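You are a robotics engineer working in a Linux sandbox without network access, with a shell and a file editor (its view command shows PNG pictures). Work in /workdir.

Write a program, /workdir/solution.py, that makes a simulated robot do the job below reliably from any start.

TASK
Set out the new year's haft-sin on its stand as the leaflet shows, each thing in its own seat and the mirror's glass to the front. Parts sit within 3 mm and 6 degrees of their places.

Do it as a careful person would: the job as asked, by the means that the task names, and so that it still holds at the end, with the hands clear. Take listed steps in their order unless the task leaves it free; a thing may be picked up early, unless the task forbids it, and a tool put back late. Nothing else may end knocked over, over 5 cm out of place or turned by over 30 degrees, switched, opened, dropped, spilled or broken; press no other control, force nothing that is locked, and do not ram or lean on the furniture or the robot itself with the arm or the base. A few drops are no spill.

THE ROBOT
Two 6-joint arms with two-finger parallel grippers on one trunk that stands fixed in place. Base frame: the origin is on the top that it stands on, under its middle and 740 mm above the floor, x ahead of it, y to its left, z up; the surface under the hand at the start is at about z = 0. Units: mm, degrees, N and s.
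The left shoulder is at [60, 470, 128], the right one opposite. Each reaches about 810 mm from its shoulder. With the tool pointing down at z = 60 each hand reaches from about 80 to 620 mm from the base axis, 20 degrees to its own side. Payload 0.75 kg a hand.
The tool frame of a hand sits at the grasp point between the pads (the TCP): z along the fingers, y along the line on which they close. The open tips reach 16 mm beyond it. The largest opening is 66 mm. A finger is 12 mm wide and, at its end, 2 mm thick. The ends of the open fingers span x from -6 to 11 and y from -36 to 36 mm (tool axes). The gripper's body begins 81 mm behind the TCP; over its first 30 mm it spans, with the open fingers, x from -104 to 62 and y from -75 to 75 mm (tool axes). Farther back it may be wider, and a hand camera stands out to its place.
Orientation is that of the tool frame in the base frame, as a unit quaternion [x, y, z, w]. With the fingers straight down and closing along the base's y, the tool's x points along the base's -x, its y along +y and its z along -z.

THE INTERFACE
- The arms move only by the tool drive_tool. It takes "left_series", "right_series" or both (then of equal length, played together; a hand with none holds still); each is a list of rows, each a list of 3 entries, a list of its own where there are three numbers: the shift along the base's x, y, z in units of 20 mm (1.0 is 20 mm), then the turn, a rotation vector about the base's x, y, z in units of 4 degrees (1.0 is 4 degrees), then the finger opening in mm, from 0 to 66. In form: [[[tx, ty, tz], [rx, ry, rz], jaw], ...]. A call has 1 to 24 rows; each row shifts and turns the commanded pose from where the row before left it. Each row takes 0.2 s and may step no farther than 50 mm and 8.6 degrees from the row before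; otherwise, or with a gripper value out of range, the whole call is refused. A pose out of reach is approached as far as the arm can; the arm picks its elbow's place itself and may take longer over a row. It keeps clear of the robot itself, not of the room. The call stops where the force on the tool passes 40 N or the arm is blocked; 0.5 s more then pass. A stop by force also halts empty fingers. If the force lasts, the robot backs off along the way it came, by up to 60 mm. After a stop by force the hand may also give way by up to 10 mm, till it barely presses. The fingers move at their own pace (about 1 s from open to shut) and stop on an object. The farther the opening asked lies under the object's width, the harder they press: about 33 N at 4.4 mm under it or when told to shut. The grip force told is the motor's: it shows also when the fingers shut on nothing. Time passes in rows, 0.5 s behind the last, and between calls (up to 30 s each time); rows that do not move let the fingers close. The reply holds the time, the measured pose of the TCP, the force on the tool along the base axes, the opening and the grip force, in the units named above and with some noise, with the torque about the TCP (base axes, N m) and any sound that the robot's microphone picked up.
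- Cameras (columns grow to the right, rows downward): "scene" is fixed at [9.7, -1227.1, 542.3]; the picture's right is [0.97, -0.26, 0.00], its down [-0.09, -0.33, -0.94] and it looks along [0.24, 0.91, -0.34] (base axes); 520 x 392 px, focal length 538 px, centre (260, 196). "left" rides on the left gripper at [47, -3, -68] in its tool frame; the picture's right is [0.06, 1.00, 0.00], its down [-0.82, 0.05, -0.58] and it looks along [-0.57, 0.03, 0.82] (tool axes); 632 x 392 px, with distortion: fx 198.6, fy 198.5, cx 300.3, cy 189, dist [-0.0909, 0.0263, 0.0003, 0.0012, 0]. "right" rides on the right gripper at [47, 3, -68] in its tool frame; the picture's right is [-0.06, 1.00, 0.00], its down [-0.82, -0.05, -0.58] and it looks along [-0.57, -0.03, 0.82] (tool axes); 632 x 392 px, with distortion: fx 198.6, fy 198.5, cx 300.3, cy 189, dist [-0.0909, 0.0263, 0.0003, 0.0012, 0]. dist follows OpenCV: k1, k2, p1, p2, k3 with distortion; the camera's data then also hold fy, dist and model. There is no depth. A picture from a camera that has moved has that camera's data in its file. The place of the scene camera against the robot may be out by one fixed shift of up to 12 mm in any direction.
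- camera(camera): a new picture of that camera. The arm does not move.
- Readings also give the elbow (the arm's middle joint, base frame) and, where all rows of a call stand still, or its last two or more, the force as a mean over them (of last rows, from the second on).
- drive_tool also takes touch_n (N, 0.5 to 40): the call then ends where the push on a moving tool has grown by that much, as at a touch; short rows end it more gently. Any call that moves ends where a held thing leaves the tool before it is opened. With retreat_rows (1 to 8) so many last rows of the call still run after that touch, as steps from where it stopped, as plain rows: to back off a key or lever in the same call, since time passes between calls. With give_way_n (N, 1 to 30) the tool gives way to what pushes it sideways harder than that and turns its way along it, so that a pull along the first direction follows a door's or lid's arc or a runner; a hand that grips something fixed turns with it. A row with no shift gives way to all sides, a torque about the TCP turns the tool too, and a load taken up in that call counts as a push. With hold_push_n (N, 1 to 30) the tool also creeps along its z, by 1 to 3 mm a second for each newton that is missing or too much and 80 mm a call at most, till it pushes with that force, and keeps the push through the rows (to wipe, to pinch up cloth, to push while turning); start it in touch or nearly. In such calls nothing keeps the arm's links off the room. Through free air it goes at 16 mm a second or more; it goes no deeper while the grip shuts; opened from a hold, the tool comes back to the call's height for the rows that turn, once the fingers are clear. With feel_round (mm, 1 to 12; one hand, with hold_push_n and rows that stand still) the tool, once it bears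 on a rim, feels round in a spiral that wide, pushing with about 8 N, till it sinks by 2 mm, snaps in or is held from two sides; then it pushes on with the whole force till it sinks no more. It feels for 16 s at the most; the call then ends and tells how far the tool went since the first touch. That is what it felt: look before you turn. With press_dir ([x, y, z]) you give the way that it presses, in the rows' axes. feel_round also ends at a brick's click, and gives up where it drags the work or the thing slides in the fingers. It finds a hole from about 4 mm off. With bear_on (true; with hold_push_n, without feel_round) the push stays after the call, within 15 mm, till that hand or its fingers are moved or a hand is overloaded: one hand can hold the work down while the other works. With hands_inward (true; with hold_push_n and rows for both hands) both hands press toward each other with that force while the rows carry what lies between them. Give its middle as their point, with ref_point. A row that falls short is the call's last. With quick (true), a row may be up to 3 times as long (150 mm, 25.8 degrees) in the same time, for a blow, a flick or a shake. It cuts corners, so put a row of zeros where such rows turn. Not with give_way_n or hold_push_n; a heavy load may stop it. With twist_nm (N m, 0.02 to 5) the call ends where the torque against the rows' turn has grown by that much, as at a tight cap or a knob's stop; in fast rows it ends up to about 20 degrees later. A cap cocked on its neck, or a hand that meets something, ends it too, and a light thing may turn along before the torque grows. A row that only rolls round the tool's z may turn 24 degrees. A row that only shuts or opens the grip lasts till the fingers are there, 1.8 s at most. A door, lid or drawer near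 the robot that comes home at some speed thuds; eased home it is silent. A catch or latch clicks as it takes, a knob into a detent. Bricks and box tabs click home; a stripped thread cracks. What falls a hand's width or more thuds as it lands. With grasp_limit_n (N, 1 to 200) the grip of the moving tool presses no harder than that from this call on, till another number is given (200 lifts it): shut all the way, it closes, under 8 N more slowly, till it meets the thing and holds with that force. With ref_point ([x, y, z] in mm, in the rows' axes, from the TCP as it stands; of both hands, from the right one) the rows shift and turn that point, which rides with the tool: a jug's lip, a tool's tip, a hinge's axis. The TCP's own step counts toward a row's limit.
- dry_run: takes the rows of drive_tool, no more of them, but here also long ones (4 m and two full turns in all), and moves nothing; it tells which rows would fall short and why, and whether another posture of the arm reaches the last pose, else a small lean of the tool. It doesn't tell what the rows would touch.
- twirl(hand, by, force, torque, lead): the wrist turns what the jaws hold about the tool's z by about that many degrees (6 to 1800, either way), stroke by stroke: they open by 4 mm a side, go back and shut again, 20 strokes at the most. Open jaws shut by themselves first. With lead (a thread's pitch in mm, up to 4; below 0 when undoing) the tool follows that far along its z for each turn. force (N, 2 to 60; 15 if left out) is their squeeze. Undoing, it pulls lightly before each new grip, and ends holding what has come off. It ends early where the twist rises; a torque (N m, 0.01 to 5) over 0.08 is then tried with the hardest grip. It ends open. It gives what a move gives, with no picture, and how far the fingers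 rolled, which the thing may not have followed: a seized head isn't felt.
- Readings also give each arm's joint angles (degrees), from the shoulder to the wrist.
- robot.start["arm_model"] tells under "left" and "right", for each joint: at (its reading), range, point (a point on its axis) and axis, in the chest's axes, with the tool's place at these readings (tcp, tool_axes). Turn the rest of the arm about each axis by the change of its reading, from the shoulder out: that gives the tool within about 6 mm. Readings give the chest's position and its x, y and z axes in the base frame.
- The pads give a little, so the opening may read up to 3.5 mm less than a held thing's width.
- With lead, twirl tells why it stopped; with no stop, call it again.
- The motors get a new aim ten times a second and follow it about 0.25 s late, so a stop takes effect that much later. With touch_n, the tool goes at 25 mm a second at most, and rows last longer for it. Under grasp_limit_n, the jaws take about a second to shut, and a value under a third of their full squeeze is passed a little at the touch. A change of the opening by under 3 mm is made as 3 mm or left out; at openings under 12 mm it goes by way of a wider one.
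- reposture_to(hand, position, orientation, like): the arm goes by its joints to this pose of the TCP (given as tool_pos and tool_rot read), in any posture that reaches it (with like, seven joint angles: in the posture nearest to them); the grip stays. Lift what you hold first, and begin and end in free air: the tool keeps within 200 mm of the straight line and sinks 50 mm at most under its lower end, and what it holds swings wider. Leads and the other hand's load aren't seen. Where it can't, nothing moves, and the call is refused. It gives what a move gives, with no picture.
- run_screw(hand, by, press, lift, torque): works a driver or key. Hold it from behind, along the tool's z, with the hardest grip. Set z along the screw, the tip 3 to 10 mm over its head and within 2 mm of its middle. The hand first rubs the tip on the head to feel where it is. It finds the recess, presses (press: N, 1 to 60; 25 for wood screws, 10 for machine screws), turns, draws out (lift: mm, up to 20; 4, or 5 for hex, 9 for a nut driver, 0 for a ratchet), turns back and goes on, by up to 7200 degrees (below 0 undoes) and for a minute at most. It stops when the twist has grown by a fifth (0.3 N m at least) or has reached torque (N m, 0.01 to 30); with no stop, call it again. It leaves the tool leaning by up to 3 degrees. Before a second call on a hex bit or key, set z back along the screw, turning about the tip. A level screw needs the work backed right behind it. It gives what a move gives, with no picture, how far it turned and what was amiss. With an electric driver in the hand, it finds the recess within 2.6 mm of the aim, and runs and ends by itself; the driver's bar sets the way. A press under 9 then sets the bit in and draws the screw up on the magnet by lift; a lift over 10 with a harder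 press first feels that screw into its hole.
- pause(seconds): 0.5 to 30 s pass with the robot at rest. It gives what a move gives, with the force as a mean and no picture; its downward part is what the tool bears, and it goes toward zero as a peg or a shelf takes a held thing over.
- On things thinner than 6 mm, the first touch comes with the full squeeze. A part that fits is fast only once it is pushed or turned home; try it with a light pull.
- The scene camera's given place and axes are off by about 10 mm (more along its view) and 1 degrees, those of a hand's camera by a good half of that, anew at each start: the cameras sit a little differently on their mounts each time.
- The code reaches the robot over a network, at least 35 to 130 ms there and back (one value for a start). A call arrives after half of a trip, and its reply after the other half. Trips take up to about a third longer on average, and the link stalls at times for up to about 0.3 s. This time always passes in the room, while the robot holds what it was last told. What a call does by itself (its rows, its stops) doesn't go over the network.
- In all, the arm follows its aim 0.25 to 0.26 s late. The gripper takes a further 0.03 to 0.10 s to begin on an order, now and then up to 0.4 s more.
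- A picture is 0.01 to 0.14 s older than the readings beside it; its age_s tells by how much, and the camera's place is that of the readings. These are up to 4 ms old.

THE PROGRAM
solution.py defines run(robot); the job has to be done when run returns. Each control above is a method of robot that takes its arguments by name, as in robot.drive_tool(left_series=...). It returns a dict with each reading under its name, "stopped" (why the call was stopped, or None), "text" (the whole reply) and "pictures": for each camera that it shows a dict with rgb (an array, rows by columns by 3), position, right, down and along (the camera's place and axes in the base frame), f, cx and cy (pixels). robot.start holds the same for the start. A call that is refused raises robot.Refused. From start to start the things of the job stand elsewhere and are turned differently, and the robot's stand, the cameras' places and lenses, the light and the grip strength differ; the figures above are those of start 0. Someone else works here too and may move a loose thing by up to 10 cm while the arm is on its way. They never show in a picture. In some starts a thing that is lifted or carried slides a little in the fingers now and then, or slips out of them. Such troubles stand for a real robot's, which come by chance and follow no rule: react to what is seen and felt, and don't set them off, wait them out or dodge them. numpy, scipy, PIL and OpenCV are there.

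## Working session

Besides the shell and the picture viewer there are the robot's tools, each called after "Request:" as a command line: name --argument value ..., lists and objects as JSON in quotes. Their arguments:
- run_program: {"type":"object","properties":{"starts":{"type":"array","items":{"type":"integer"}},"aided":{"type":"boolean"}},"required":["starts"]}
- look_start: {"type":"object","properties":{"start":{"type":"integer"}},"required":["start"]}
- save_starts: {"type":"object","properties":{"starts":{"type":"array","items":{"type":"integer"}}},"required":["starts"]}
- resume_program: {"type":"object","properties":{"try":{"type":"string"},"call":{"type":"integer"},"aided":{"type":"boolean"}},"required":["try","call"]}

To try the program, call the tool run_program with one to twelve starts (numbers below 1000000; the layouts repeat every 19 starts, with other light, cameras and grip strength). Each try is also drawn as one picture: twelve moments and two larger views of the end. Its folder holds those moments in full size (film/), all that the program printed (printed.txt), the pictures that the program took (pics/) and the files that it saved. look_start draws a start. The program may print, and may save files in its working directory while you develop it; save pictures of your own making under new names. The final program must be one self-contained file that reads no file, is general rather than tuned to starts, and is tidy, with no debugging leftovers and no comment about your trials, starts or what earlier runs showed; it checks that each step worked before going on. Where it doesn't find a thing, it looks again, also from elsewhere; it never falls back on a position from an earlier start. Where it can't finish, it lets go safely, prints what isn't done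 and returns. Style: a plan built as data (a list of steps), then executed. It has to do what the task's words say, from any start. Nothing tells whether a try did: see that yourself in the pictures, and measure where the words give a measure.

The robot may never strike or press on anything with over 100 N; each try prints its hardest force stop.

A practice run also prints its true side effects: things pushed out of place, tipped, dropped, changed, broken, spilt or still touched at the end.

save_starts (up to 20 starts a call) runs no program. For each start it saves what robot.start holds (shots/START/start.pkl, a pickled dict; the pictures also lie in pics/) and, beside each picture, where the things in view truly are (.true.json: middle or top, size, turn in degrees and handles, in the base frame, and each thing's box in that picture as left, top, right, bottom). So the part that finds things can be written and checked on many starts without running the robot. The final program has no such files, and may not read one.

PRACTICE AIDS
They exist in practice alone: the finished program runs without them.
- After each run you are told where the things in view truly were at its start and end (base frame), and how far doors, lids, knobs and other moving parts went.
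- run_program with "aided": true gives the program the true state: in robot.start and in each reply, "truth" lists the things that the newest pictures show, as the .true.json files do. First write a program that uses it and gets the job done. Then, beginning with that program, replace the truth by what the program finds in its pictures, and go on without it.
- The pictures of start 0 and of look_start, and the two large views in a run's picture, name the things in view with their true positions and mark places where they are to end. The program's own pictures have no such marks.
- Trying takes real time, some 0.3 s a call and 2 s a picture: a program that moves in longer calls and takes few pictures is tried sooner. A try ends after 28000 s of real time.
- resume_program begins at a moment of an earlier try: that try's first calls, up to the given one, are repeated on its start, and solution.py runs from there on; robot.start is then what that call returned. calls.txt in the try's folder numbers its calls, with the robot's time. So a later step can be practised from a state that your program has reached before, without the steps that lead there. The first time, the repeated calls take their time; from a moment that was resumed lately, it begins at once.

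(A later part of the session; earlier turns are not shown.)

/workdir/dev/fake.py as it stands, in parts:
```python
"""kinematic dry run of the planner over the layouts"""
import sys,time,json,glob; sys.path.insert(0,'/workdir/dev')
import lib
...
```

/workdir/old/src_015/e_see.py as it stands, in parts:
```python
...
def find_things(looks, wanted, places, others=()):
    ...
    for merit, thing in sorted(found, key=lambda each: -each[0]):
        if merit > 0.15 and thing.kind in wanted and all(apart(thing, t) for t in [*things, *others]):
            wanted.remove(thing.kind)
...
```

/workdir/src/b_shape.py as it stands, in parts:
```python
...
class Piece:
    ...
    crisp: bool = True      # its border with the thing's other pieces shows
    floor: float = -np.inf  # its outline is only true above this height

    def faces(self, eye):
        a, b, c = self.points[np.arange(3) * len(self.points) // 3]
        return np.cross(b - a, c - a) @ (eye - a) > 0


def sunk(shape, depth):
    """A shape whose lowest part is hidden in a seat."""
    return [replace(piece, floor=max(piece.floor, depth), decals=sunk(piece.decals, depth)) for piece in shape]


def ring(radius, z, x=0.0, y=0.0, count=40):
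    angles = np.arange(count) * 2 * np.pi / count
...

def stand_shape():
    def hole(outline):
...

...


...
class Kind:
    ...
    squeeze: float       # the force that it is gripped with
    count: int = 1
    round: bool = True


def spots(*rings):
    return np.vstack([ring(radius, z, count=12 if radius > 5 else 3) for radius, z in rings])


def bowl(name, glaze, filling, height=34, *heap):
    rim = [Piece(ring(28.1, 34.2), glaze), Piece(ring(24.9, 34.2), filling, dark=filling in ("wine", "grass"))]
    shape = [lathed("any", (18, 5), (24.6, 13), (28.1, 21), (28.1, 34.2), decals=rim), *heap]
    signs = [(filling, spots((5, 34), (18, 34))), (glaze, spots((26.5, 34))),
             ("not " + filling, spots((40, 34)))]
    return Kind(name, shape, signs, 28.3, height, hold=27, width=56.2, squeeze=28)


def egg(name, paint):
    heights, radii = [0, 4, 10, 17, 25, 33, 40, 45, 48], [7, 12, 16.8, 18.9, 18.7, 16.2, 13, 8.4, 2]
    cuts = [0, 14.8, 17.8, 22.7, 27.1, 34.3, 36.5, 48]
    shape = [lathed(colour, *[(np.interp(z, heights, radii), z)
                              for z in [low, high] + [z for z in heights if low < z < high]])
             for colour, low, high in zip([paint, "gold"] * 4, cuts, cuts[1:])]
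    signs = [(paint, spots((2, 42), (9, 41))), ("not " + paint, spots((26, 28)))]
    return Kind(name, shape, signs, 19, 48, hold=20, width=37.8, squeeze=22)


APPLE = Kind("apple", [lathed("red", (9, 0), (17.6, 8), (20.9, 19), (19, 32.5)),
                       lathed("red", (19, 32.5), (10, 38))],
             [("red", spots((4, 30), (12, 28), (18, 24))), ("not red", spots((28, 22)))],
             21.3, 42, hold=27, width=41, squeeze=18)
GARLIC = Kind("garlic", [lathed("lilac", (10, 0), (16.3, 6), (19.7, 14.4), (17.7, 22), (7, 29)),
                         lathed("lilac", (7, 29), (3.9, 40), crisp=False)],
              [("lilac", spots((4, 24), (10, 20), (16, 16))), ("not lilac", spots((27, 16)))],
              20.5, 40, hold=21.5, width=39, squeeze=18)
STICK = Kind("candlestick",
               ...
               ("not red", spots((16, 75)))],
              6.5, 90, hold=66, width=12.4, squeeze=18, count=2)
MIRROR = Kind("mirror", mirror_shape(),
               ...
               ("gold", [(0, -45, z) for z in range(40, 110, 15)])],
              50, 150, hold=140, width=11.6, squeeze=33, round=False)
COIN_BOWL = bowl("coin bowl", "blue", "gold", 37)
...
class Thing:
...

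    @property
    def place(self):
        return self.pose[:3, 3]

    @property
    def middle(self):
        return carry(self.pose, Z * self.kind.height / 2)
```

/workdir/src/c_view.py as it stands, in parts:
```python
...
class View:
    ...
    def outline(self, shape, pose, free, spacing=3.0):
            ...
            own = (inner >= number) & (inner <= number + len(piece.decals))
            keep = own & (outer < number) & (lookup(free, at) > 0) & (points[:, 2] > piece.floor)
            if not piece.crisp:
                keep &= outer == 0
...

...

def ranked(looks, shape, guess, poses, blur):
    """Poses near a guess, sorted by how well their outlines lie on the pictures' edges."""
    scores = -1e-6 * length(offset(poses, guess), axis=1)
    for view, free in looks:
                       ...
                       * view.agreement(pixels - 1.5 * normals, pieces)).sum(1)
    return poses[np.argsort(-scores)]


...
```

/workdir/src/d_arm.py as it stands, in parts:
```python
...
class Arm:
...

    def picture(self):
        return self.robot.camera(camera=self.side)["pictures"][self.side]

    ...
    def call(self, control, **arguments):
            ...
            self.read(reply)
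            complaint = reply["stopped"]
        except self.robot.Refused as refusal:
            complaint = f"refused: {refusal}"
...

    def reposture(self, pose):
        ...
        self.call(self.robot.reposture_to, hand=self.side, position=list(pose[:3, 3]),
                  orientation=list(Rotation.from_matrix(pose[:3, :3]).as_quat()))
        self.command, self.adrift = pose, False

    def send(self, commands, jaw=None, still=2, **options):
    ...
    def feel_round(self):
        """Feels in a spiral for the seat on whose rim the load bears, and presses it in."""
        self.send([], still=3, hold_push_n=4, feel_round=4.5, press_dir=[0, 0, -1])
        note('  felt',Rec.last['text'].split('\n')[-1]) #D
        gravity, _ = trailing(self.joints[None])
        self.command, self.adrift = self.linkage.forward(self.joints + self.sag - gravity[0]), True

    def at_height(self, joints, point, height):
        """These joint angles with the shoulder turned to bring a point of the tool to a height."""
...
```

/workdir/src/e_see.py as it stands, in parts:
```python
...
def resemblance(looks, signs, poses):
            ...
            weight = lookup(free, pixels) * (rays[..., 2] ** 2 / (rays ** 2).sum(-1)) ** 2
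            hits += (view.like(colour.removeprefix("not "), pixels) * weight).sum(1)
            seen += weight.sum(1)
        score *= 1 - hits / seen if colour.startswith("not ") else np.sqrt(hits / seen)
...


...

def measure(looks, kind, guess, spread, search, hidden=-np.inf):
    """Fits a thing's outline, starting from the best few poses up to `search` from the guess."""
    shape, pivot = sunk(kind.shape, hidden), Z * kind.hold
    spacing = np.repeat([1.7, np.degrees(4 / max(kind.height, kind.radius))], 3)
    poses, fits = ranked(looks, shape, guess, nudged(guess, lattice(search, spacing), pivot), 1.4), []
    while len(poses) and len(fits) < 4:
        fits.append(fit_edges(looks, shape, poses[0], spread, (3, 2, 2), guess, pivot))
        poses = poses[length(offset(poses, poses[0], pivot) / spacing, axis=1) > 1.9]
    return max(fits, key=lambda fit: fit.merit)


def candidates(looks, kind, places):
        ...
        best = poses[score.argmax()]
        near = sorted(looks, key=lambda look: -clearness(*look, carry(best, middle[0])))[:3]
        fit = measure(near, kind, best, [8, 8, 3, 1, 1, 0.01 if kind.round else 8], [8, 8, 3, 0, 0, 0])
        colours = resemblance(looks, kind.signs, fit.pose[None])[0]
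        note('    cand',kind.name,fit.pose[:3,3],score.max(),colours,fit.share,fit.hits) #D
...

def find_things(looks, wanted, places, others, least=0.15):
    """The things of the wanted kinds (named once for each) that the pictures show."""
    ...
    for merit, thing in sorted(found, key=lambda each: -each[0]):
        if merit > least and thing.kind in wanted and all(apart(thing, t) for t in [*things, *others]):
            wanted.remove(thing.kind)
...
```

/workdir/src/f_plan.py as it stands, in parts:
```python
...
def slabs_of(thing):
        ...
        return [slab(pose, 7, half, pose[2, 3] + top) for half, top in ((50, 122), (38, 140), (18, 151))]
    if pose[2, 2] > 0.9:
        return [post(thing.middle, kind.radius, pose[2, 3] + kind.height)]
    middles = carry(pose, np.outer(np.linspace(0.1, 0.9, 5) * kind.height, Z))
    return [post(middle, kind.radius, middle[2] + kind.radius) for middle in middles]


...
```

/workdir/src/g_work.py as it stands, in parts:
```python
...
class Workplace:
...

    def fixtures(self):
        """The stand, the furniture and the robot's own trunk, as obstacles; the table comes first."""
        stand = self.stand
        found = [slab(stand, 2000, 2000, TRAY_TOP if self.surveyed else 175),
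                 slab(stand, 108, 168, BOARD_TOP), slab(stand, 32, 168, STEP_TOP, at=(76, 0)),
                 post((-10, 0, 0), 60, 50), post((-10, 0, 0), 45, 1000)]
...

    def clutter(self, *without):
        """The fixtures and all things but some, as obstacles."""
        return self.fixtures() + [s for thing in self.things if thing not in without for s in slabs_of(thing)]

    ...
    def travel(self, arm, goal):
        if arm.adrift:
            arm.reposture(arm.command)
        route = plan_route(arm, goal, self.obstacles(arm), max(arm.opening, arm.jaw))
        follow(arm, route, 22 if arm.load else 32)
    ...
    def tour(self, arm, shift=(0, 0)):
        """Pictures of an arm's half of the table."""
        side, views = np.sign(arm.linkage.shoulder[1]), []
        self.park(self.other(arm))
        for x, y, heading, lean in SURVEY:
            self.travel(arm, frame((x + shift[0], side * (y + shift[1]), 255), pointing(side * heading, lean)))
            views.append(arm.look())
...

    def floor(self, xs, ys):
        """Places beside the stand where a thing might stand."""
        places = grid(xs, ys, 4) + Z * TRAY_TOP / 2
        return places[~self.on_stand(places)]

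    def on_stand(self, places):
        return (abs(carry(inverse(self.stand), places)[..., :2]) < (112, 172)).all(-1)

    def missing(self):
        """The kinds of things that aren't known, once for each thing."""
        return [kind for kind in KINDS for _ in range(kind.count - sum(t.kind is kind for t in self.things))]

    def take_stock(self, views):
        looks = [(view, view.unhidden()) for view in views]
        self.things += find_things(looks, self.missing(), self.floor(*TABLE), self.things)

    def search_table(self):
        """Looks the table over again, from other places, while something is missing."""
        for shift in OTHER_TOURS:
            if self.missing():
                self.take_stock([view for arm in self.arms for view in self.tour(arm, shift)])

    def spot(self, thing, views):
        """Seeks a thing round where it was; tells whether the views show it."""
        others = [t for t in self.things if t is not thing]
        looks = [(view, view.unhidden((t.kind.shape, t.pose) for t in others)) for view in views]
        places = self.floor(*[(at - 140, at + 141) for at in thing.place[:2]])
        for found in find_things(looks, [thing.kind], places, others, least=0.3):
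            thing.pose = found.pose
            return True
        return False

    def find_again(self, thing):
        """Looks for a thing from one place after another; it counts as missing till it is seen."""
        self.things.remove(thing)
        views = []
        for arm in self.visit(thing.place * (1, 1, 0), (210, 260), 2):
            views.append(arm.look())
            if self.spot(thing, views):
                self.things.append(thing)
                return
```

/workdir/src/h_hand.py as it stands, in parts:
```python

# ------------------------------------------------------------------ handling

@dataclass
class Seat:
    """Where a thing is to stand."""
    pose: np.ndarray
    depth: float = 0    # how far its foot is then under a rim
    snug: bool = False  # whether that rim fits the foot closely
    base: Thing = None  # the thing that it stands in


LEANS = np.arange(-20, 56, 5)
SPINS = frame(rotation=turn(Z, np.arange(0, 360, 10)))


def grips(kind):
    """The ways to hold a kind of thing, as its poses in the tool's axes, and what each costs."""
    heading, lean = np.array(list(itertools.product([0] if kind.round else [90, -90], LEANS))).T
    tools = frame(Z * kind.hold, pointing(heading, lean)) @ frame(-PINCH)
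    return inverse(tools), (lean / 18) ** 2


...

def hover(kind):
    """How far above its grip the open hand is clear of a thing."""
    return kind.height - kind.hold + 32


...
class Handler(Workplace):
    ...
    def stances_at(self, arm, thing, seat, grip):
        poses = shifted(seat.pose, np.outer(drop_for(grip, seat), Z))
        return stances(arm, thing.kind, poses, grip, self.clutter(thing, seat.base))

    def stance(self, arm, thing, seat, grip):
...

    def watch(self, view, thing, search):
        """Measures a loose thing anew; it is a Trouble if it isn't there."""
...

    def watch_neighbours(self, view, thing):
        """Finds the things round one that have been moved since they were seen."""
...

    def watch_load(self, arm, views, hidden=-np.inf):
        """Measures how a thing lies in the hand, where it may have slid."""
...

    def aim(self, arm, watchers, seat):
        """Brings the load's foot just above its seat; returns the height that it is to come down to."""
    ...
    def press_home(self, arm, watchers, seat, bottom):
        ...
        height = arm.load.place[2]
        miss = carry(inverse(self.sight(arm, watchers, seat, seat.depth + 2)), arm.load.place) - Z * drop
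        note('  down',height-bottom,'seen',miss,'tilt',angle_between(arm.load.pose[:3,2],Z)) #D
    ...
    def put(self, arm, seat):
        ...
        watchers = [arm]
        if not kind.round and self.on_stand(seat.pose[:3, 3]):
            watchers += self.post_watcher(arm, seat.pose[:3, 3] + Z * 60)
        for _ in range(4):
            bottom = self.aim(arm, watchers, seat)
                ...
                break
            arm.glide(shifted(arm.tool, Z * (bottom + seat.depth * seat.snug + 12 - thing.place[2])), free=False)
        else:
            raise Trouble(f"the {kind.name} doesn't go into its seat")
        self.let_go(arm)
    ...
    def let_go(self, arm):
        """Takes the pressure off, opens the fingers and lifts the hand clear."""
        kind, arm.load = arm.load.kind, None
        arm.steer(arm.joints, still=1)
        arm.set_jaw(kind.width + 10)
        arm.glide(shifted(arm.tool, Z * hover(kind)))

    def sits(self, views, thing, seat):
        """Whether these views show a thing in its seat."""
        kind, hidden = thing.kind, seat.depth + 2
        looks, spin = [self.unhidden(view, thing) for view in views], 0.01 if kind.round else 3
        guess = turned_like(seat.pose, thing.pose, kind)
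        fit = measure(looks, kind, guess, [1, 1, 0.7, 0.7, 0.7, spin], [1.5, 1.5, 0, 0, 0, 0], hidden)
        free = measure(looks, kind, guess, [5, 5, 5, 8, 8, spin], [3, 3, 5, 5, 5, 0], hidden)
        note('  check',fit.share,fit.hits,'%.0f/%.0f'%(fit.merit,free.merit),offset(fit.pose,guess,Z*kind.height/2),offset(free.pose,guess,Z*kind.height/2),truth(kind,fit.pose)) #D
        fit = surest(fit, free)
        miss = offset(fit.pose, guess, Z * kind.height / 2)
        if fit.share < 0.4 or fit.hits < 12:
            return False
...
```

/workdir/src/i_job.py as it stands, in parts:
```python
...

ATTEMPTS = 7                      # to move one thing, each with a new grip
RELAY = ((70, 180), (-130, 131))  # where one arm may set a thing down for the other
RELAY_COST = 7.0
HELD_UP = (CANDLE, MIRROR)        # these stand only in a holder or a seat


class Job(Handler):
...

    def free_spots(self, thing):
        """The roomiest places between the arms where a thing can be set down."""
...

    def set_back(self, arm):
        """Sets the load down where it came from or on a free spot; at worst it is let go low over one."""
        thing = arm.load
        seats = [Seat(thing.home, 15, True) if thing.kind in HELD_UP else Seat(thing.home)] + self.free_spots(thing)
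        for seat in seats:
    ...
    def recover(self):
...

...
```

```bash
cd /workdir && cp -r src old/src_020 && cat dev/ed.py && cat > /tmp/e.py <<'EOF'
import sys; sys.path.insert(0,'/workdir/dev')
from ed import sub
f='src/b_shape.py'
sub(f,'''    floor: float = -np.inf  # its outline is only true above this height
''','''    floor: float = -np.inf  # its outline is only true above this height,
    mouth: float = 0        # or where it is seen through an opening of this radius there
''')
sub(f,'''def sunk(shape, depth):
    """A shape whose lowest part is hidden in a seat."""
    return [replace(piece, floor=max(piece.floor, depth), decals=sunk(piece.decals, depth)) for piece in shape]
''','''def sunk(shape, depth, mouth=0):
    """A shape whose lowest part is down in a seat."""
    return [replace(piece, floor=max(piece.floor, depth), mouth=mouth, decals=sunk(piece.decals, depth, mouth))
            for piece in shape]
''')
sub(f,'''def stand_shape():''','''def garlic_shape(girth):
    """Eight cloves, widest at a (radius, height), under a neck."""
    angles = np.radians(np.linspace(-22.5, 22.5, 5))
    ridge = np.c_[np.cos(angles), np.sin(angles), 0 * angles] * (1 + 0.052 * np.cos(8 * angles))[:, None]
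    clove = np.vstack([radius * ridge + z * Z for radius, z in ((0, 0), (10, 0), (17, 6), girth, (18.1, 22), (7, 29))])
    return ([Piece(carry(frame(rotation=turn(Z, 45 * number)), clove), "lilac", crisp=False) for number in range(8)]
            + [lathed("lilac", (7, 29), (3.9, 40), crisp=False)])


def stand_shape():''')
sub(f,'''    count: int = 1
    round: bool = True
''','''    count: int = 1
    round: bool = True
    spins: tuple = (0,)  # turns about its axis that make it look different
    shaded: list = None  # its shape in its own shadow, if that hides some of its outline

    @property
    def points(self):
        return np.vstack([piece.points for piece in self.shape])

    @property
    def body(self):
        """Signs that hold however it lies: points all through it, and all its colours."""
        colours = {p.colour for piece in self.shape for p in (piece, *piece.decals)} - {"any", "white"}
        inner = np.vstack([0.8 * piece.points + 0.2 * piece.points.mean(0) for piece in self.shape])
        return [(" or ".join(sorted(colours)), inner[np.linspace(0, len(inner) - 1, 53).astype(int)])]

    def resting(self, rotation):
        """Its pose on a level floor, turned like this, with its middle over the origin."""
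        middle = rotation[:, 2] * self.height / 2
        return frame((-middle[0], -middle[1], -(self.points @ rotation[2]).min()), rotation)

    def rests(self):
        """Its poses on a level floor: upright, and on each side that it may come to lie on."""
        if not self.round:
            return [frame(rotation=turn(Z, yaw)) for yaw in range(-60, 61, 10)]
        radii, heights = length(self.points[:, :2], axis=1), self.points[:, 2]
        hull = cv2.convexHull(np.float32(np.c_[np.r_[radii, -radii], np.r_[heights, heights]]))[:, 0]
        tilts = {round(np.degrees(np.arctan2(up, out)) / 8) * 8
                 for out, up in np.roll(hull, -1, 0) - hull if up >= 0 and np.hypot(out, up) > 7}
        return [self.resting(turn(Z, heading) @ turn(Y, tilt))
                for tilt in tilts | {0} for heading in (range(0, 360, 10) if 0 < tilt < 175 else [0])]
''')
sub(f,'''[lathed("any", (18, 5), (24.6, 13), (28.1, 21), (28.1, 34.2), decals=rim), *heap]''','''[lathed("any", (15.8, 0), (24.6, 13), (28.1, 21), (28.1, 34.2), decals=rim), *heap]''')
sub(f,'''                       lathed("red", (19, 32.5), (10, 38))],''','''                       lathed("red", (19, 32.5), (10, 38)), lathed("any", (0.9, 35), (0.9, 41.5), dark=True)],''')
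sub(f,'''GARLIC = Kind("garlic", [lathed("lilac", (10, 0), (16.3, 6), (19.7, 14.4), (17.7, 22), (7, 29)),
                         lathed("lilac", (7, 29), (3.9, 40), crisp=False)],
''','''GARLIC = Kind("garlic", garlic_shape((21, 11.5)),
''')
sub(f,'''              20.5, 40, hold=21.5, width=39, squeeze=18)''','''              21, 40, hold=21.5, width=39, squeeze=18, spins=np.arange(0, 45, 7.5), shaded=garlic_shape((19.8, 14.8)))''')
sub(f,'''        return carry(self.pose, Z * self.kind.height / 2)
''','''        return carry(self.pose, Z * self.kind.height / 2)

    @property
    def heights(self):
        return carry(self.pose, self.kind.points)[:, 2]

    @property
    def toppled(self):
        return angle_between(self.pose[:3, 2], Z) > 20
''')
f='src/c_view.py'
sub(f,'''            keep = own & (outer < number) & (lookup(free, at) > 0) & (points[:, 2] > piece.floor)
''','''            keep = own & (outer < number) & (lookup(free, at) > 0) & piece.shows(points, inverse(local)[:3, 3])
''')
sub('src/b_shape.py','''        return np.cross(b - a, c - a) @ (eye - a) > 0
''','''        return np.cross(b - a, c - a) @ (eye - a) > 0

    def shows(self, points, eye):
        shown = points[:, 2] > self.floor
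        if self.mouth and eye[2] > self.floor:
            level = points + (eye - points) * (self.floor - points[:, 2:]) / (eye[2] - points[:, 2:])
            shown |= length(level[:, :2], axis=1) < self.mouth
        return shown
''')
sub(f,'''def ranked(looks, shape, guess, poses, blur):
    """Poses near a guess, sorted by how well their outlines lie on the pictures' edges."""
''','''def edge_scores(looks, shape, guess, poses, blur):
    """How well the outlines for poses near a guess lie on the pictures' edges."""
''')
sub(f,'''    return poses[np.argsort(-scores)]
''','''    return scores


def ranked(looks, shape, guess, poses, blur):
    return poses[np.argsort(-edge_scores(looks, shape, guess, poses, blur))]
''')
f='src/d_arm.py'
sub(f,'''            complaint = reply["stopped"]
''','''            complaint = f"the {self.load.kind.name} has slipped out" if self.slipped else reply["stopped"]
''')
sub(f,'''    def picture(self):''','''    @property
    def slipped(self):
        return self.load and self.opening < self.load.kind.width - 7

    def picture(self):''')
sub(f,'''                  orientation=list(Rotation.from_matrix(pose[:3, :3]).as_quat()))
        self.command, self.adrift = pose, False
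''','''                  orientation=list(Rotation.from_matrix(pose[:3, :3]).as_quat()),
                  like=list(np.insert(self.linkage.solve(pose), 2, 0)))
        self.command, self.adrift = pose, False

    def holding(self):
        """The commanded pose that keeps the arm where it is."""
        return self.linkage.forward(self.joints + self.sag - trailing(self.joints[None])[0][0])

    def anchor(self):
        """In free air, makes sure of the commanded pose if it is only a guess."""
        if self.adrift:
            self.reposture(self.holding())
''')
sub(f,'''        self.send([], still=3, hold_push_n=4, feel_round=4.5, press_dir=[0, 0, -1])
        note('  felt',Rec.last['text'].split('\\n')[-1]) #D
        gravity, _ = trailing(self.joints[None])
        self.command, self.adrift = self.linkage.forward(self.joints + self.sag - gravity[0]), True
''','''        with suppress(Trouble):  # to find the seat counts as a stop
            self.send([], still=3, hold_push_n=4, feel_round=4.5, press_dir=[0, 0, -1])
            self.command, self.adrift = self.holding(), True
        note('  felt',Rec.last['stopped'],[l for l in Rec.last['text'].split('\\n') if 'went' in l]) #D
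''')
f='src/e_see.py'
sub(f,'''            hits += (view.like(colour.removeprefix("not "), pixels) * weight).sum(1)
''','''            alike = np.max([view.like(name, pixels) for name in colour.removeprefix("not ").split(" or ")], 0)
            hits += (alike * weight).sum(1)
''')
sub(f,'''def measure(looks, kind, guess, spread, search, hidden=-np.inf):
    """Fits a thing's outline, starting from the best few poses up to `search` from the guess."""
    shape, pivot = sunk(kind.shape, hidden), Z * kind.hold
    spacing = np.repeat([1.7, np.degrees(4 / max(kind.height, kind.radius))], 3)
    poses, fits = ranked(looks, shape, guess, nudged(guess, lattice(search, spacing), pivot), 1.4), []
    while len(poses) and len(fits) < 4:
        fits.append(fit_edges(looks, shape, poses[0], spread, (3, 2, 2), guess, pivot))
        poses = poses[length(offset(poses, poses[0], pivot) / spacing, axis=1) > 1.9]
    return max(fits, key=lambda fit: fit.merit)
''','''def measure(looks, kind, guess, spread, search, hidden=(-np.inf,), held=False):
    """Fits a thing's outline, starting from the best few poses up to `search` from the guess."""
    shape, pivot, fits = sunk(kind.shape if held else kind.shaded or kind.shape, *hidden), Z * kind.hold, []
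    spacing = np.repeat([1.7, np.degrees(4 / max(kind.height, kind.radius))], 3)
    for spun in guess @ frame(rotation=turn(Z, kind.spins)):
        poses = ranked(looks, shape, spun, nudged(spun, lattice(search, spacing), pivot), 1.4)
        for _ in range(max(4 // len(kind.spins), 1)):
            if len(poses):
                fits.append(fit_edges(looks, shape, poses[0], spread, (3, 2, 2), spun, pivot))
                poses = poses[length(offset(poses, poses[0], pivot) / spacing, axis=1) > 1.9]
    return max(fits, key=lambda fit: fit.merit)


def clearest(looks, point, count):
    return sorted(looks, key=lambda look: -clearness(*look, point))[:count]


def hunt(looks, kind, places):
    """The best fit for a thing that stands or lies on one of these places, or None."""
    (colours, _), = body = kind.body
    core = resemblance(looks, [(colours, spots((0.4 * kind.radius, kind.radius))[::3])], frame(places))
    places = places[np.argsort(-core)[:min((core > 0.4).sum(), 250)]]
    if not len(places):
        return None
    poses = np.array([shifted(rest, places) for rest in kind.rests()])
    scores = np.array([resemblance(looks, body, each) for each in poses])
    poses, scores = poses[np.arange(len(poses)), scores.argmax(1)], scores.max(1)
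    looks, guesses = clearest(looks, carry(poses[scores.argmax()], Z * kind.height / 2), 2), []
    for pose in poses[(scores > 0.8 * scores.max()) | (poses[:, 2, 2] > 0.99)]:
        near = nudged(pose, lattice([8, 8, 3, 0, 0, 0], [2, 2, 3, 1, 1, 1]))
        edges = edge_scores(looks, kind.shape, pose, near, 1.6)
        guesses.append((edges.max(), near[edges.argmax()]))
    guesses = [pose for _, pose in sorted(guesses, key=lambda guess: -guess[0])]
    standing = [measure(looks, kind, pose, [6, 6, 3, 1, 1, 4], [3, 3, 3, 0, 0, 0])
                for pose in guesses if pose[2, 2] > 0.99]
    lying = [measure(looks, kind, pose, [6, 6, 3, 6, 6, 6], [1.5, 1.5, 0, 0, 0, 0]) for pose in guesses[:8]]
    fit = surest(*(max(fits, key=lambda fit: fit.merit) for fits in (standing, lying)))
    colours = resemblance(looks, body, fit.pose[None])[0]
    note('  hunt',kind.name,len(guesses),fit.share,fit.hits,colours,scores.max(),'%.0f'%standing[0].merit,['%.0f:%.0f'%(f.merit,angle_between(f.pose[:3,2],fit.pose[:3,2])) for f in lying],carry(fit.pose,Z*kind.height/2),fit.pose[:3,2],truth(kind,fit.pose)) #D
    return fit if fit.hits > 20 and fit.share > 0.5 and colours > 0.35 else None
''')
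sub(f,'''        near = sorted(looks, key=lambda look: -clearness(*look, carry(best, middle[0])))[:3]
        fit = measure(near, kind, best, [8, 8, 3, 1, 1, 0.01 if kind.round else 8], [8, 8, 3, 0, 0, 0])
''','''        fit = measure(clearest(looks, carry(best, middle[0]), 3), kind, best, [8, 8, 3, 1, 1, 8], [8, 8, 3, 0, 0, 0])
''')
sub(f,'def find_things(looks, wanted, places, others, least=0.15):','def find_things(looks, wanted, places, others):')
sub(f,'if merit > least and','if merit > 0.15 and')
sub('src/f_plan.py','''    if pose[2, 2] > 0.9:
        return [post(thing.middle, kind.radius, pose[2, 3] + kind.height)]
    middles = carry(pose, np.outer(np.linspace(0.1, 0.9, 5) * kind.height, Z))
    return [post(middle, kind.radius, middle[2] + kind.radius) for middle in middles]
''','''    if not thing.toppled:
        return [post(thing.middle, kind.radius, pose[2, 3] + kind.height)]
    middles = carry(pose, np.outer(np.linspace(0.15, 0.85, 5) * kind.height, Z))
    return [post(middle, kind.radius, thing.heights.max()) for middle in middles]
''')
EOF
python /tmp/e.py
```

```text
def sub(f,a,b):
    f='/workdir/'+f; s=open(f).read(); assert s.count(a)==1,(f,a[:80],s.count(a)); open(f,'w').write(s.replace(a,b))
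```

```bash
cd /workdir && cat > /tmp/e.py <<'EOF'
import sys; sys.path.insert(0,'/workdir/dev')
from ed import sub
f='src/b_shape.py'
sub(f,'''    shape = [lathed("any", (15.8, 0), (24.6, 13), (28.1, 21), (28.1, 34.2), decals=rim), *heap]''','''    shape = [lathed("any", (15.8, 0), (15.8, 5), crisp=False),
             lathed("any", (18, 5), (24.6, 13), (28.1, 21), (28.1, 34.2), decals=rim), *heap]''')
sub(f,'''        if not self.round:
            return [frame(rotation=turn(Z, yaw)) for yaw in range(-60, 61, 10)]
''','')
sub(f,'''"""Its poses on a level floor: upright,''','''"""A round thing's poses on a level floor: upright,''')
f='src/e_see.py'
sub(f,'''    """The best fit for a thing that stands or lies on one of these places, or None."""
    (colours, _), = body = kind.body
    core = resemblance(looks, [(colours, spots((0.4 * kind.radius, kind.radius))[::3])], frame(places))
''','''    """The pose of a round thing that stands or lies on one of these places, or None."""
    (colours, _), = body = kind.body
    core = np.max([resemblance(looks, [(colours, ring(0.4 * kind.radius, z, count=4))], frame(places))
                   for z in (kind.radius, kind.height / 2)], 0)
''')
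sub(f,'''    standing = [measure(looks, kind, pose, [6, 6, 3, 1, 1, 4], [3, 3, 3, 0, 0, 0])
                for pose in guesses if pose[2, 2] > 0.99]
''','''    standing = measure(looks, kind, max(guesses, key=lambda pose: pose[2, 2]), [6, 6, 3, 1, 1, 4], [3, 3, 3, 0, 0, 0])
''')
sub(f,'''surest(*(max(fits, key=lambda fit: fit.merit) for fits in (standing, lying)))''','''surest(standing, max(lying, key=lambda fit: fit.merit))''')
sub(f,'standing[0].merit','standing.merit')
sub(f,'''    return fit if fit.hits > 20 and fit.share > 0.5 and colours > 0.35 else None''','''    return fit.pose if fit.hits > 20 and fit.share > 0.5 and colours > 0.35 else None''')

f='src/g_work.py'
sub(f,'''    def fixtures(self):
        """The stand, the furniture and the robot's own trunk, as obstacles; the table comes first."""
        stand = self.stand
        found = [slab(stand, 2000, 2000, TRAY_TOP if self.surveyed else 175),
''','''    def fixtures(self, floor):
        """The stand, the furniture and the robot's own trunk, as obstacles; the table comes first."""
        stand = self.stand
        found = [slab(stand, 2000, 2000, floor if self.surveyed else 175),
''')
sub(f,'''    def clutter(self, *without):
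        """The fixtures and all things but some, as obstacles."""
        return self.fixtures() + [''','''    def clutter(self, *without, floor=TRAY_TOP):
        """The fixtures and all things but some, as obstacles."""
        return self.fixtures(floor) + [''')
sub(f,'''        if arm.adrift:
            arm.reposture(arm.command)
        route''','''        arm.anchor()
        route''')
sub(f,'''            self.park(self.other(arm))
            for pose in varied(''','''            self.park(self.other(arm))
            arm.jaw = OPEN
            for pose in varied(''')
sub(f,'''        side, views = np.sign(arm.linkage.shoulder[1]), []
        self.park(self.other(arm))
''','''        side, views, arm.jaw = np.sign(arm.linkage.shoulder[1]), [], OPEN
        self.park(self.other(arm))
''')
i=open('/workdir/'+f).read(); a=i.index('    def floor(self')
open('/workdir/'+f,'w').write(i[:a]+'''    def floor(self, xs, ys):
        """Places on the table, the tray and the stand."""
        places = grid(xs, ys, 4)
        on_step = carry(inverse(self.stand), places)[:, 0] > 44
        places[:, 2] = np.where(self.on_stand(places), np.where(on_step, STEP_TOP, BOARD_TOP), TRAY_TOP / 2)
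        return places

    def on_stand(self, places):
        return (abs(carry(inverse(self.stand), places)[..., :2]) < (112, 172)).all(-1)

    def missing(self):
        """The kinds of things that aren't known, once for each thing."""
        return [kind for kind in KINDS for _ in range(kind.count - sum(t.kind is kind for t in self.things))]

    def take_stock(self, views):
        """Takes up the missing things that these views show."""
        places = self.floor(*TABLE)
        looks = [(view, view.unhidden()) for view in views]
        self.things += find_things(looks, self.missing(), places[~self.on_stand(places)], self.things)

    def search_table(self):
        """Looks the table over again, from other places, while something is missing."""
        for shift in OTHER_TOURS:
            if self.missing():
                views = [view for arm in self.arms for view in self.tour(arm, shift)]
                self.take_stock(views)
                for kind in self.missing():
                    thing = Thing(kind, self.stand)
                    self.things += [thing] * self.spot(thing, views, 700)

    def spot(self, thing, views, span=150):
        """Seeks a thing round where it was, however it lies; tells whether the views show it."""
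        others = [t for t in self.things if t is not thing]
        looks = [(view, view.unhidden((t.kind.shape, t.pose) for t in others)) for view in views]
        places = self.floor(*[np.clip((at - span, at + span), *ends) for at, ends in zip(thing.middle, TABLE)])
        if thing.kind.round:
            pose = hunt(looks, thing.kind, places)
        else:
            pose = next((found.pose for found in find_things(looks, [thing.kind], places, others)), None)
        thing.pose = thing.pose if pose is None else pose
        return pose is not None

    def find_again(self, thing):
        """Looks for a thing from one place after another; it counts as missing till it is seen."""
        self.things.remove(thing)
        for arm in self.visit(thing.middle * (1, 1, 0), (200, 250), 3):
            if self.spot(thing, [arm.look()]):
                self.things.append(thing)
                return
''')

f='src/h_hand.py'
sub(f,'''    base: Thing = None  # the thing that it stands in


LEANS = np.arange(-20, 56, 5)
''','''    base: Thing = None  # the thing that it stands in

    @property
    def hidden(self):
        """Up to what height the seat hides a thing, and through how wide a mouth that part shows."""
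        return self.depth + 2, 23 if self.base and not self.snug else 0


LEANS = np.arange(-20, 56, 5)
TOPPLED_LEANS = np.r_[-140:-20:10, 30:141:10]
''')
sub(f,'''def grips(kind):
    """The ways to hold a kind of thing, as its poses in the tool's axes, and what each costs."""
    heading, lean = np.array(list(itertools.product([0] if kind.round else [90, -90], LEANS))).T
    tools = frame(Z * kind.hold, pointing(heading, lean)) @ frame(-PINCH)
    return inverse(tools), (lean / 18) ** 2
''','''def grips(thing):
    """The ways to hold a thing, as its poses in the tool's axes, and what each costs."""
    kind, leans = thing.kind, TOPPLED_LEANS if thing.toppled else LEANS
    heading, lean = np.array(list(itertools.product([0] if kind.round else [90, -90], leans))).T
    tools = frame(Z * kind.hold, pointing(heading, lean)) @ frame(-PINCH)
    return inverse(tools), (lean / 18) ** 2 * (not thing.toppled)
''')
sub(f,'''def hover(kind):
    """How far above its grip the open hand is clear of a thing."""
    return kind.height - kind.hold + 32
''','''def hover(thing):
    """How far above its grip the open hand is clear of a thing."""
    return thing.heights.max() - carry(thing.pose, Z * thing.kind.hold)[2] + 32
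''')
sub(f,'''        return stances(arm, thing.kind, poses, grip, self.clutter(thing, seat.base))
''','''        floor = min(TRAY_TOP, Thing(thing.kind, seat.pose).heights.min() - 1.5)
        return stances(arm, thing.kind, poses, grip, self.clutter(thing, seat.base, floor=floor))
''')
i=open('/workdir/'+f).read(); a=i.index('    def watch(self'); b=i.index('    def watch_neighbours')
i=i[:a]+'''    def watch(self, view, thing, search, edge_on=False):
        """Measures a loose thing anew; it is a Trouble if it isn't there."""
        kind, looks = thing.kind, [self.unhidden(view, thing)]
        if thing.toppled and search > 5:
            self.spot(thing, [view], 25)
        tilt = 4 if thing.toppled else 0.3
        if edge_on:
            fit = measure(looks, kind, settled(thing), [8, 0.05, 0.05, 0.01, 0.3, 4], [search, 0, 0, 0, 0, 0])
        else:
            fit = measure(looks, kind, settled(thing), [8, 8, 2, tilt, tilt, 4], [search, search, 3, 0, 0, 0])
            fit = surest(fit, measure(looks, kind, fit.pose, [4] * 6, [1.5, 1.5, 0, 5, 5, 0]))
        colours = resemblance(looks, kind.body if thing.toppled else kind.signs, fit.pose[None])[0]
        note('  watch',kind.name,fit.share,fit.hits,colours,offset(fit.pose,thing.pose,Z*kind.hold),fit.pose[:3,3],truth(kind,fit.pose)) #D
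        if fit.hits < 20 or fit.share < (0.4 if colours > 0.3 else 0.55 if edge_on else 0.65):
            if not self.spot(thing, [view], 100):
                self.lost.append(thing)
            raise Moved(f"the {kind.name} isn't where it was")
        thing.pose = fit.pose

'''+i[b:]
a=i.index('    def watch_load(self'); b=i.index('    def aim(self')
i=i[:a]+'''    def watch_load(self, arm, views, hidden=(-np.inf,)):
        """Measures how a thing lies in the hand, where it may have slid; a flat one takes a second camera."""
        thing, kind, tool = arm.load, arm.load.kind, arm.tool
        thing.pose = tool @ arm.grip
        if not kind.round and len(views) == 1:
            return
        looks = [(copy.copy(view), self.unhidden(view, thing)[1]) for view in views]
        for view, _ in looks:
            view.pose = inverse(tool) @ view.pose
        fit = measure(looks, kind, arm.first_grip, [1.5, 0.7, 1.5, 0.6, 0.8, 0.6], [3, 0, 3, 0, 0, 0], hidden, True)
        slid = measure(looks, kind, arm.grip, [6, 1, 6, 4, 8, 2], [8, 0, 8, 5, 12, 0], hidden, True)
        note('  load',fit.share,fit.hits,'%.0f/%.0f'%(fit.merit,slid.merit),offset(surest(fit,slid).pose,arm.grip,Z*kind.hold),carry(surest(fit,slid).pose,Z*kind.hold),truth(kind,tool@fit.pose)) #D
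        if surest(fit, slid) is slid:
            fit, arm.first_grip = slid, slid.pose
        if fit.share > 0.3:
            arm.grip, thing.pose = fit.pose, tool @ fit.pose
        elif hidden[0] < 0:
            raise Trouble(f"the {kind.name} can't be made out in the {arm.side} hand")

    def face(self, arm, target):
        """Brings an empty hand to where it sees a point from the front; tells whether it got there."""
        arm.jaw = OPEN
        poses, cost = viewpoints(arm, target, (160, 190, 220, 260), self.obstacles(arm), ahead=26, room=28)
        sight = target - carry(poses, arm.mount[:3, 3])
        distance = length(sight, axis=1)
        cost += 12 * length(sight / distance[:, None] - (0.8, 0, -0.6), axis=1) + distance / 40
        for pose in poses[np.argsort(cost)[:3]]:
            with suppress(NoWay):
                self.travel(arm, pose)
                return True
        return False

    def pick(self, arm, thing, grip):
        kind = thing.kind
        self.park(self.other(arm))
        arm.correction = np.eye(4)
        if not kind.round and self.face(arm, thing.middle):
            self.watch(arm.look(), thing, 10)
        arm.jaw = min(kind.width + 22, OPEN)
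        tool = self.stance(arm, thing, Seat(settled(thing)), grip)
        self.travel(arm, shifted(tool, Z * hover(thing)))
        for rise, search in ((hover(thing) - 18, 10), (0, 3)):
            view = arm.look()
            self.watch(view, thing, search, edge_on=not kind.round)
            if rise:
                self.watch_neighbours(view, thing)
                self.stance(arm, thing, Seat(settled(thing)), grip)
            tool = turned_like(settled(thing), tool @ grip, kind) @ inverse(grip)
            if length(offset(tool, arm.tool)[3:]) > 16:
                raise Moved(f"the {kind.name} lies otherwise than it seemed")
            for _ in range(3):
                arm.glide(shifted(tool, Z * rise))
                miss = offset(shifted(tool, Z * rise), arm.tool, PINCH)
                note('  glide',miss) #D
                if length(miss[:2]) < 1.6 and abs(miss[2]) < 1.8 + rise / 6:
                    break
        if thing.home is None or kind.stands and not self.on_stand(thing.place):
            thing.home = settled(thing)
        arm.set_jaw(0, grasp_limit_n=kind.squeeze)
        note('  shut',arm.opening,Rec.last[arm.side+'_finger_force']) #D
        if not -6 < arm.opening - kind.width < 4:
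            raise Trouble(f"the {kind.name} wasn't gripped")
        arm.load, arm.grip = thing, inverse(arm.tool) @ thing.pose
        arm.grip[1, 3] -= carry(arm.grip, Z * kind.hold)[1]
        arm.first_grip = arm.grip
        arm.glide(shifted(arm.tool, Z * 38), pace=6)
        self.watch_load(arm, [arm.look()])

    def sight(self, arm, watchers, seat, hidden=(-np.inf,)):
        """Measures the load and its seat in the same pictures; returns the pose that the load is to have."""
        by_stand = self.on_stand(seat.pose[:3, 3])
        views = [self.look_by_stand(each) if by_stand else each.look() for each in watchers]
        self.watch_load(arm, views, hidden)
        goal, base = seat.pose, seat.base
        if base:
            looks = [self.unhidden(view, base) for view in views]
            fit = measure(looks, base.kind, base.pose, [1, 1, 0.3, 0.2, 0.2, 1], [0] * 6, [SEAT_DEPTH])
            note('  base',fit.share,fit.hits,offset(fit.pose,base.pose)) #D
            goal = upright(fit.pose @ inverse(base.pose) @ goal)
        return turned_like(goal, arm.load.pose, arm.load.kind)

'''+i[b:]
open('/workdir/'+f,'w').write(i)
sub(f,'seat, seat.depth + 2)), arm.load.place)','seat, seat.hidden)), arm.load.place)')
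sub(f,'''        if not kind.round and self.on_stand(seat.pose[:3, 3]):
            watchers += self.post_watcher(arm, seat.pose[:3, 3] + Z * 60)
''','''        if not kind.round and self.face(self.other(arm), seat.pose[:3, 3] + Z * 60):
            watchers.append(self.other(arm))
''')
sub(f,'''thing.place[2])), free=False)
''','''thing.place[2])), free=False)
            arm.anchor()
''')
sub(f,'''        kind, arm.load = arm.load.kind, None
        arm.steer(arm.joints, still=1)
        arm.set_jaw(kind.width + 10)
        arm.glide(shifted(arm.tool, Z * hover(kind)))
''','''        thing, arm.load = arm.load, None
        arm.steer(arm.joints, still=1)
        arm.set_jaw(thing.kind.width + 10)
        arm.glide(shifted(arm.tool, Z * hover(thing)))
''')
sub(f,'''        kind, hidden = thing.kind, seat.depth + 2
        looks, spin = [self.unhidden(view, thing) for view in views], 0.01 if kind.round else 3
        guess = turned_like(seat.pose, thing.pose, kind)
        fit = measure(looks, kind, guess, [1, 1, 0.7, 0.7, 0.7, spin], [1.5, 1.5, 0, 0, 0, 0], hidden)
        free = measure(looks, kind, guess, [5, 5, 5, 8, 8, spin], [3, 3, 5, 5, 5, 0], hidden)
''','''        kind, looks = thing.kind, [self.unhidden(view, thing) for view in views]
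        guess = turned_like(seat.pose, thing.pose, kind)
        fit = measure(looks, kind, guess, [1, 1, 0.7, 0.7, 0.7, 3], [1.5, 1.5, 0, 0, 0, 0], seat.hidden)
        free = measure(looks, kind, guess, [5, 5, 5, 8, 8, 3], [3, 3, 5, 5, 5, 0], seat.hidden)
''')
sub(f,'''        miss = offset(fit.pose, guess, Z * kind.height / 2)
''','''        miss = offset(fit.pose, turned_like(seat.pose, fit.pose, kind), Z * kind.height / 2)
''')
sub(f,'''# ------------------------------------------------------------------ handling

''','''# ------------------------------------------------------------------ handling

class Moved(Trouble):
    """A thing isn't where the hand went to take it."""


''')
f='src/b_shape.py'
sub(f,'''    round: bool = True
''','''    round: bool = True
    stands: bool = True  # without a holder or a seat
''')
sub(f,'squeeze=18, count=2)','squeeze=18, count=2, stands=False)')
sub(f,'squeeze=33, round=False)','squeeze=33, round=False, stands=False)')

f='src/i_job.py'
sub(f,'''HELD_UP = (CANDLE, MIRROR)        # these stand only in a holder or a seat
''','')
sub(f,'ATTEMPTS = 7 ','ATTEMPTS = 9 ')
i=open('/workdir/'+f).read(); a=i.index('    def free_spots(self'); b=i.index('    def set_back')
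i=i[:a]+'''    def free_spots(self, thing, room, count):
        """The roomiest places between the arms, with at least some room round them."""
        places = grid(*RELAY, 22)
        spare = clearance(places[:, None] + Z * 10, room, self.clutter(thing)[1:])
        order = np.argsort(abs(places[:, 1]) / 10 - spare.clip(0, 40))
        return places[order[spare[order] > 6][:count]]

    def stops(self, thing):
        """Where a thing can be stood for a while."""
        if thing.kind.stands:
            return [Seat(frame(place)) for place in self.free_spots(thing, thing.kind.radius, 5)]
        return [Seat(thing.home, 15, True)] if thing.home is not None and thing.home[2, 2] > 0.99 else []

    def beds(self, thing):
        """Ways to lay a toppled thing down again, turned otherwise."""
        kind, tilt = thing.kind, min(angle_between(thing.pose[:3, 2], Z), 92)
        return [Seat(shifted(kind.resting(turn(Z, heading) @ turn(Y, tilt)), place))
                for place in self.free_spots(thing, max(kind.radius, kind.height / 2), 1)
                for heading in range(0, 360, 45)]

    def choose(self, thing, seat, direct):
        """(arm, grip, where to) for the best way to bring a thing to, or toward, its seat; or None."""
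        def costs(where, pose=thing.pose):
            grip, price = grips(Thing(thing.kind, pose))
            return np.array([self.stances_at(arm, thing, where, grip)[1] + price / 2 for arm in self.arms])

        def cheapest(start, ends):
            return min((costs(start, start.pose) + costs(end, start.pose)).min() for end in ends)

        take, stops, grip = costs(Seat(settled(thing))), self.stops(thing), grips(thing)[0]
        for failed, arm, held in self.shunned:
            take[self.arms.index(arm)] += 5 * (failed is thing) * (length(offset(grip, held)[:, 3:], axis=1) < 12)
        ways = [(take + costs(seat), seat)] if direct and not (thing.toppled and thing.kind.stands) else []
        if all(cost.min() > RELAY_COST for cost, _ in ways) and (thing.toppled or thing.kind.stands):
            ways += [(take + costs(stop) + RELAY_COST + cheapest(stop, [seat]), stop) for stop in stops]
        if all(cost.min() > 3 * RELAY_COST for cost, _ in ways) and thing.toppled:
            ends = stops[:2] if thing.kind.stands else stops + [seat]
            ways += [(take + costs(bed) + 3 * RELAY_COST + cheapest(bed, ends), bed) for bed in self.beds(thing) if ends]
        cost, target = min(ways, key=lambda way: way[0].min(), default=(np.array(np.inf), None))
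        if np.isinf(cost.min()):
            return None
        side, number = np.unravel_index(cost.argmin(), cost.shape)
        note('choose',thing.kind.name,self.arms[side].side,cost.min(),'direct',target is seat,'lean',angle_between(grip[number][:3,2],-Z),target.pose[:3,3],target.pose[:3,2]) #D
        return self.arms[side], grip[number], target

    def move(self, thing, arm, grip, target):
        """Moves a thing with one grip; returns the arms whose cameras are then on it."""
        try:
            self.pick(arm, thing, grip)
            return self.put(arm, target)
        except Trouble as trouble:
            if not isinstance(trouble, Moved) and not arm.slipped:
                self.shunned.append((thing, arm, grip))
            raise

'''+i[b:]
open('/workdir/'+f,'w').write(i)
sub(f,'''        """Sets the load down where it came from or on a free spot; at worst it is let go low over one."""
        thing = arm.load
        seats = [Seat(thing.home, 15, True) if thing.kind in HELD_UP else Seat(thing.home)] + self.free_spots(thing)
        for seat in seats:
''','''        """Sets the load down where it came from, or wherever else it can."""
        thing = arm.load
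        for seat in [Seat(thing.home)] * thing.kind.stands + self.stops(thing) + self.beds(Thing(thing.kind, SIDEWAYS)):
'''.replace("self.beds(Thing(thing.kind, SIDEWAYS))","self.beds(thing, 90)"))
sub(f,'''    def beds(self, thing):
        """Ways to lay a toppled thing down again, turned otherwise."""
        kind, tilt = thing.kind, min(angle_between(thing.pose[:3, 2], Z), 92)
''','''    def beds(self, thing, tilt):
        """Ways to lay a thing down on its side."""
        kind = thing.kind
''')
sub(f,'''            ways += [(take + costs(bed) + 3 * RELAY_COST + cheapest(bed, ends), bed) for bed in self.beds(thing) if ends]
''','''            ways += [(take + costs(bed) + 3 * RELAY_COST + cheapest(bed, ends), bed)
                     for bed in self.beds(thing, min(angle_between(thing.pose[:3, 2], Z), 92)) if ends]
''')
sub(f,'''            if arm.load and arm.opening < arm.load.kind.width - 7:
''','''            if arm.slipped:
''')
sub(f,'''                troubled, thing = False, self.thing_for(step)
                if thing is None:
                    break
                if self.move(step, thing, direct):
                    return True
''','''                troubled, thing, seat = False, self.thing_for(step), self.seat(step)
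                way = thing and self.choose(thing, seat, direct)
                if not way:
                    note('TROUBLE','no way' if thing else 'not found') #D
                    print(f"{step.name}: " + ("neither hand has room for it" if thing else "it isn't to be seen"))
                    return
                watchers = self.move(thing, *way)
                if way[-1] is seat:
                    if not self.check(watchers, thing, seat):
                        raise Trouble(f"the {thing.kind.name} doesn't sit right")
                    self.done[step.name] = thing
                if step.name in self.done or not direct:
                    return
''')
sub(f,'''            self.recover()
        return False
''','''            self.recover()
''')
sub(f,'''or else only to a free spot; tells whether that worked."""''','''or else only to a free spot."""''')
sub(f,'step.kind not in (STICK, *HELD_UP) and any','step.kind.stands and step.kind is not STICK and any')
EOF
python /tmp/e.py && python dev/build.py dev && timeout 300 python dev/fake.py zzz 9 1 2>&1 | tail -12
```

```text
1984 lines
9 y0 -40.0 miss 0 undone 0 33s cpu, 679 s sim |   sprout :r11/20>  left ca:l0/10>  right c:l8/15>r0/0>  left ca:r8/35>  right c:r0/10>  mirror:r4/20>  oleaste:r1/5>  sprout :r1/15>  pudding:r4/15>  blue eg:l8/0>r1/0>  red egg:l1/0>  purple :r0/5>  coin bo:l3/20>  yellow :l0/5>  sumac b:r2/15>  garlic:r0/0>  apple:l1/10>  review:
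1 y0 110.0 miss 1 undone 2 22s cpu, 576 s sim |   blue eg:l9/5>  left ca:l0/0>  right c: !!not found   left ca:l4/30>  mirror:r14/50>  oleaste:r1/15>  sprout :l1/10>  pudding:r9/15>l1/10>  blue eg:r2/5>  red egg:l2/0>  purple :r0/5>  coin bo:l1/0>  yellow :l0/0>  sumac b:l2/15>  garlic:r0/5>  apple:l0/0>  review:  right c: !!not found 
```

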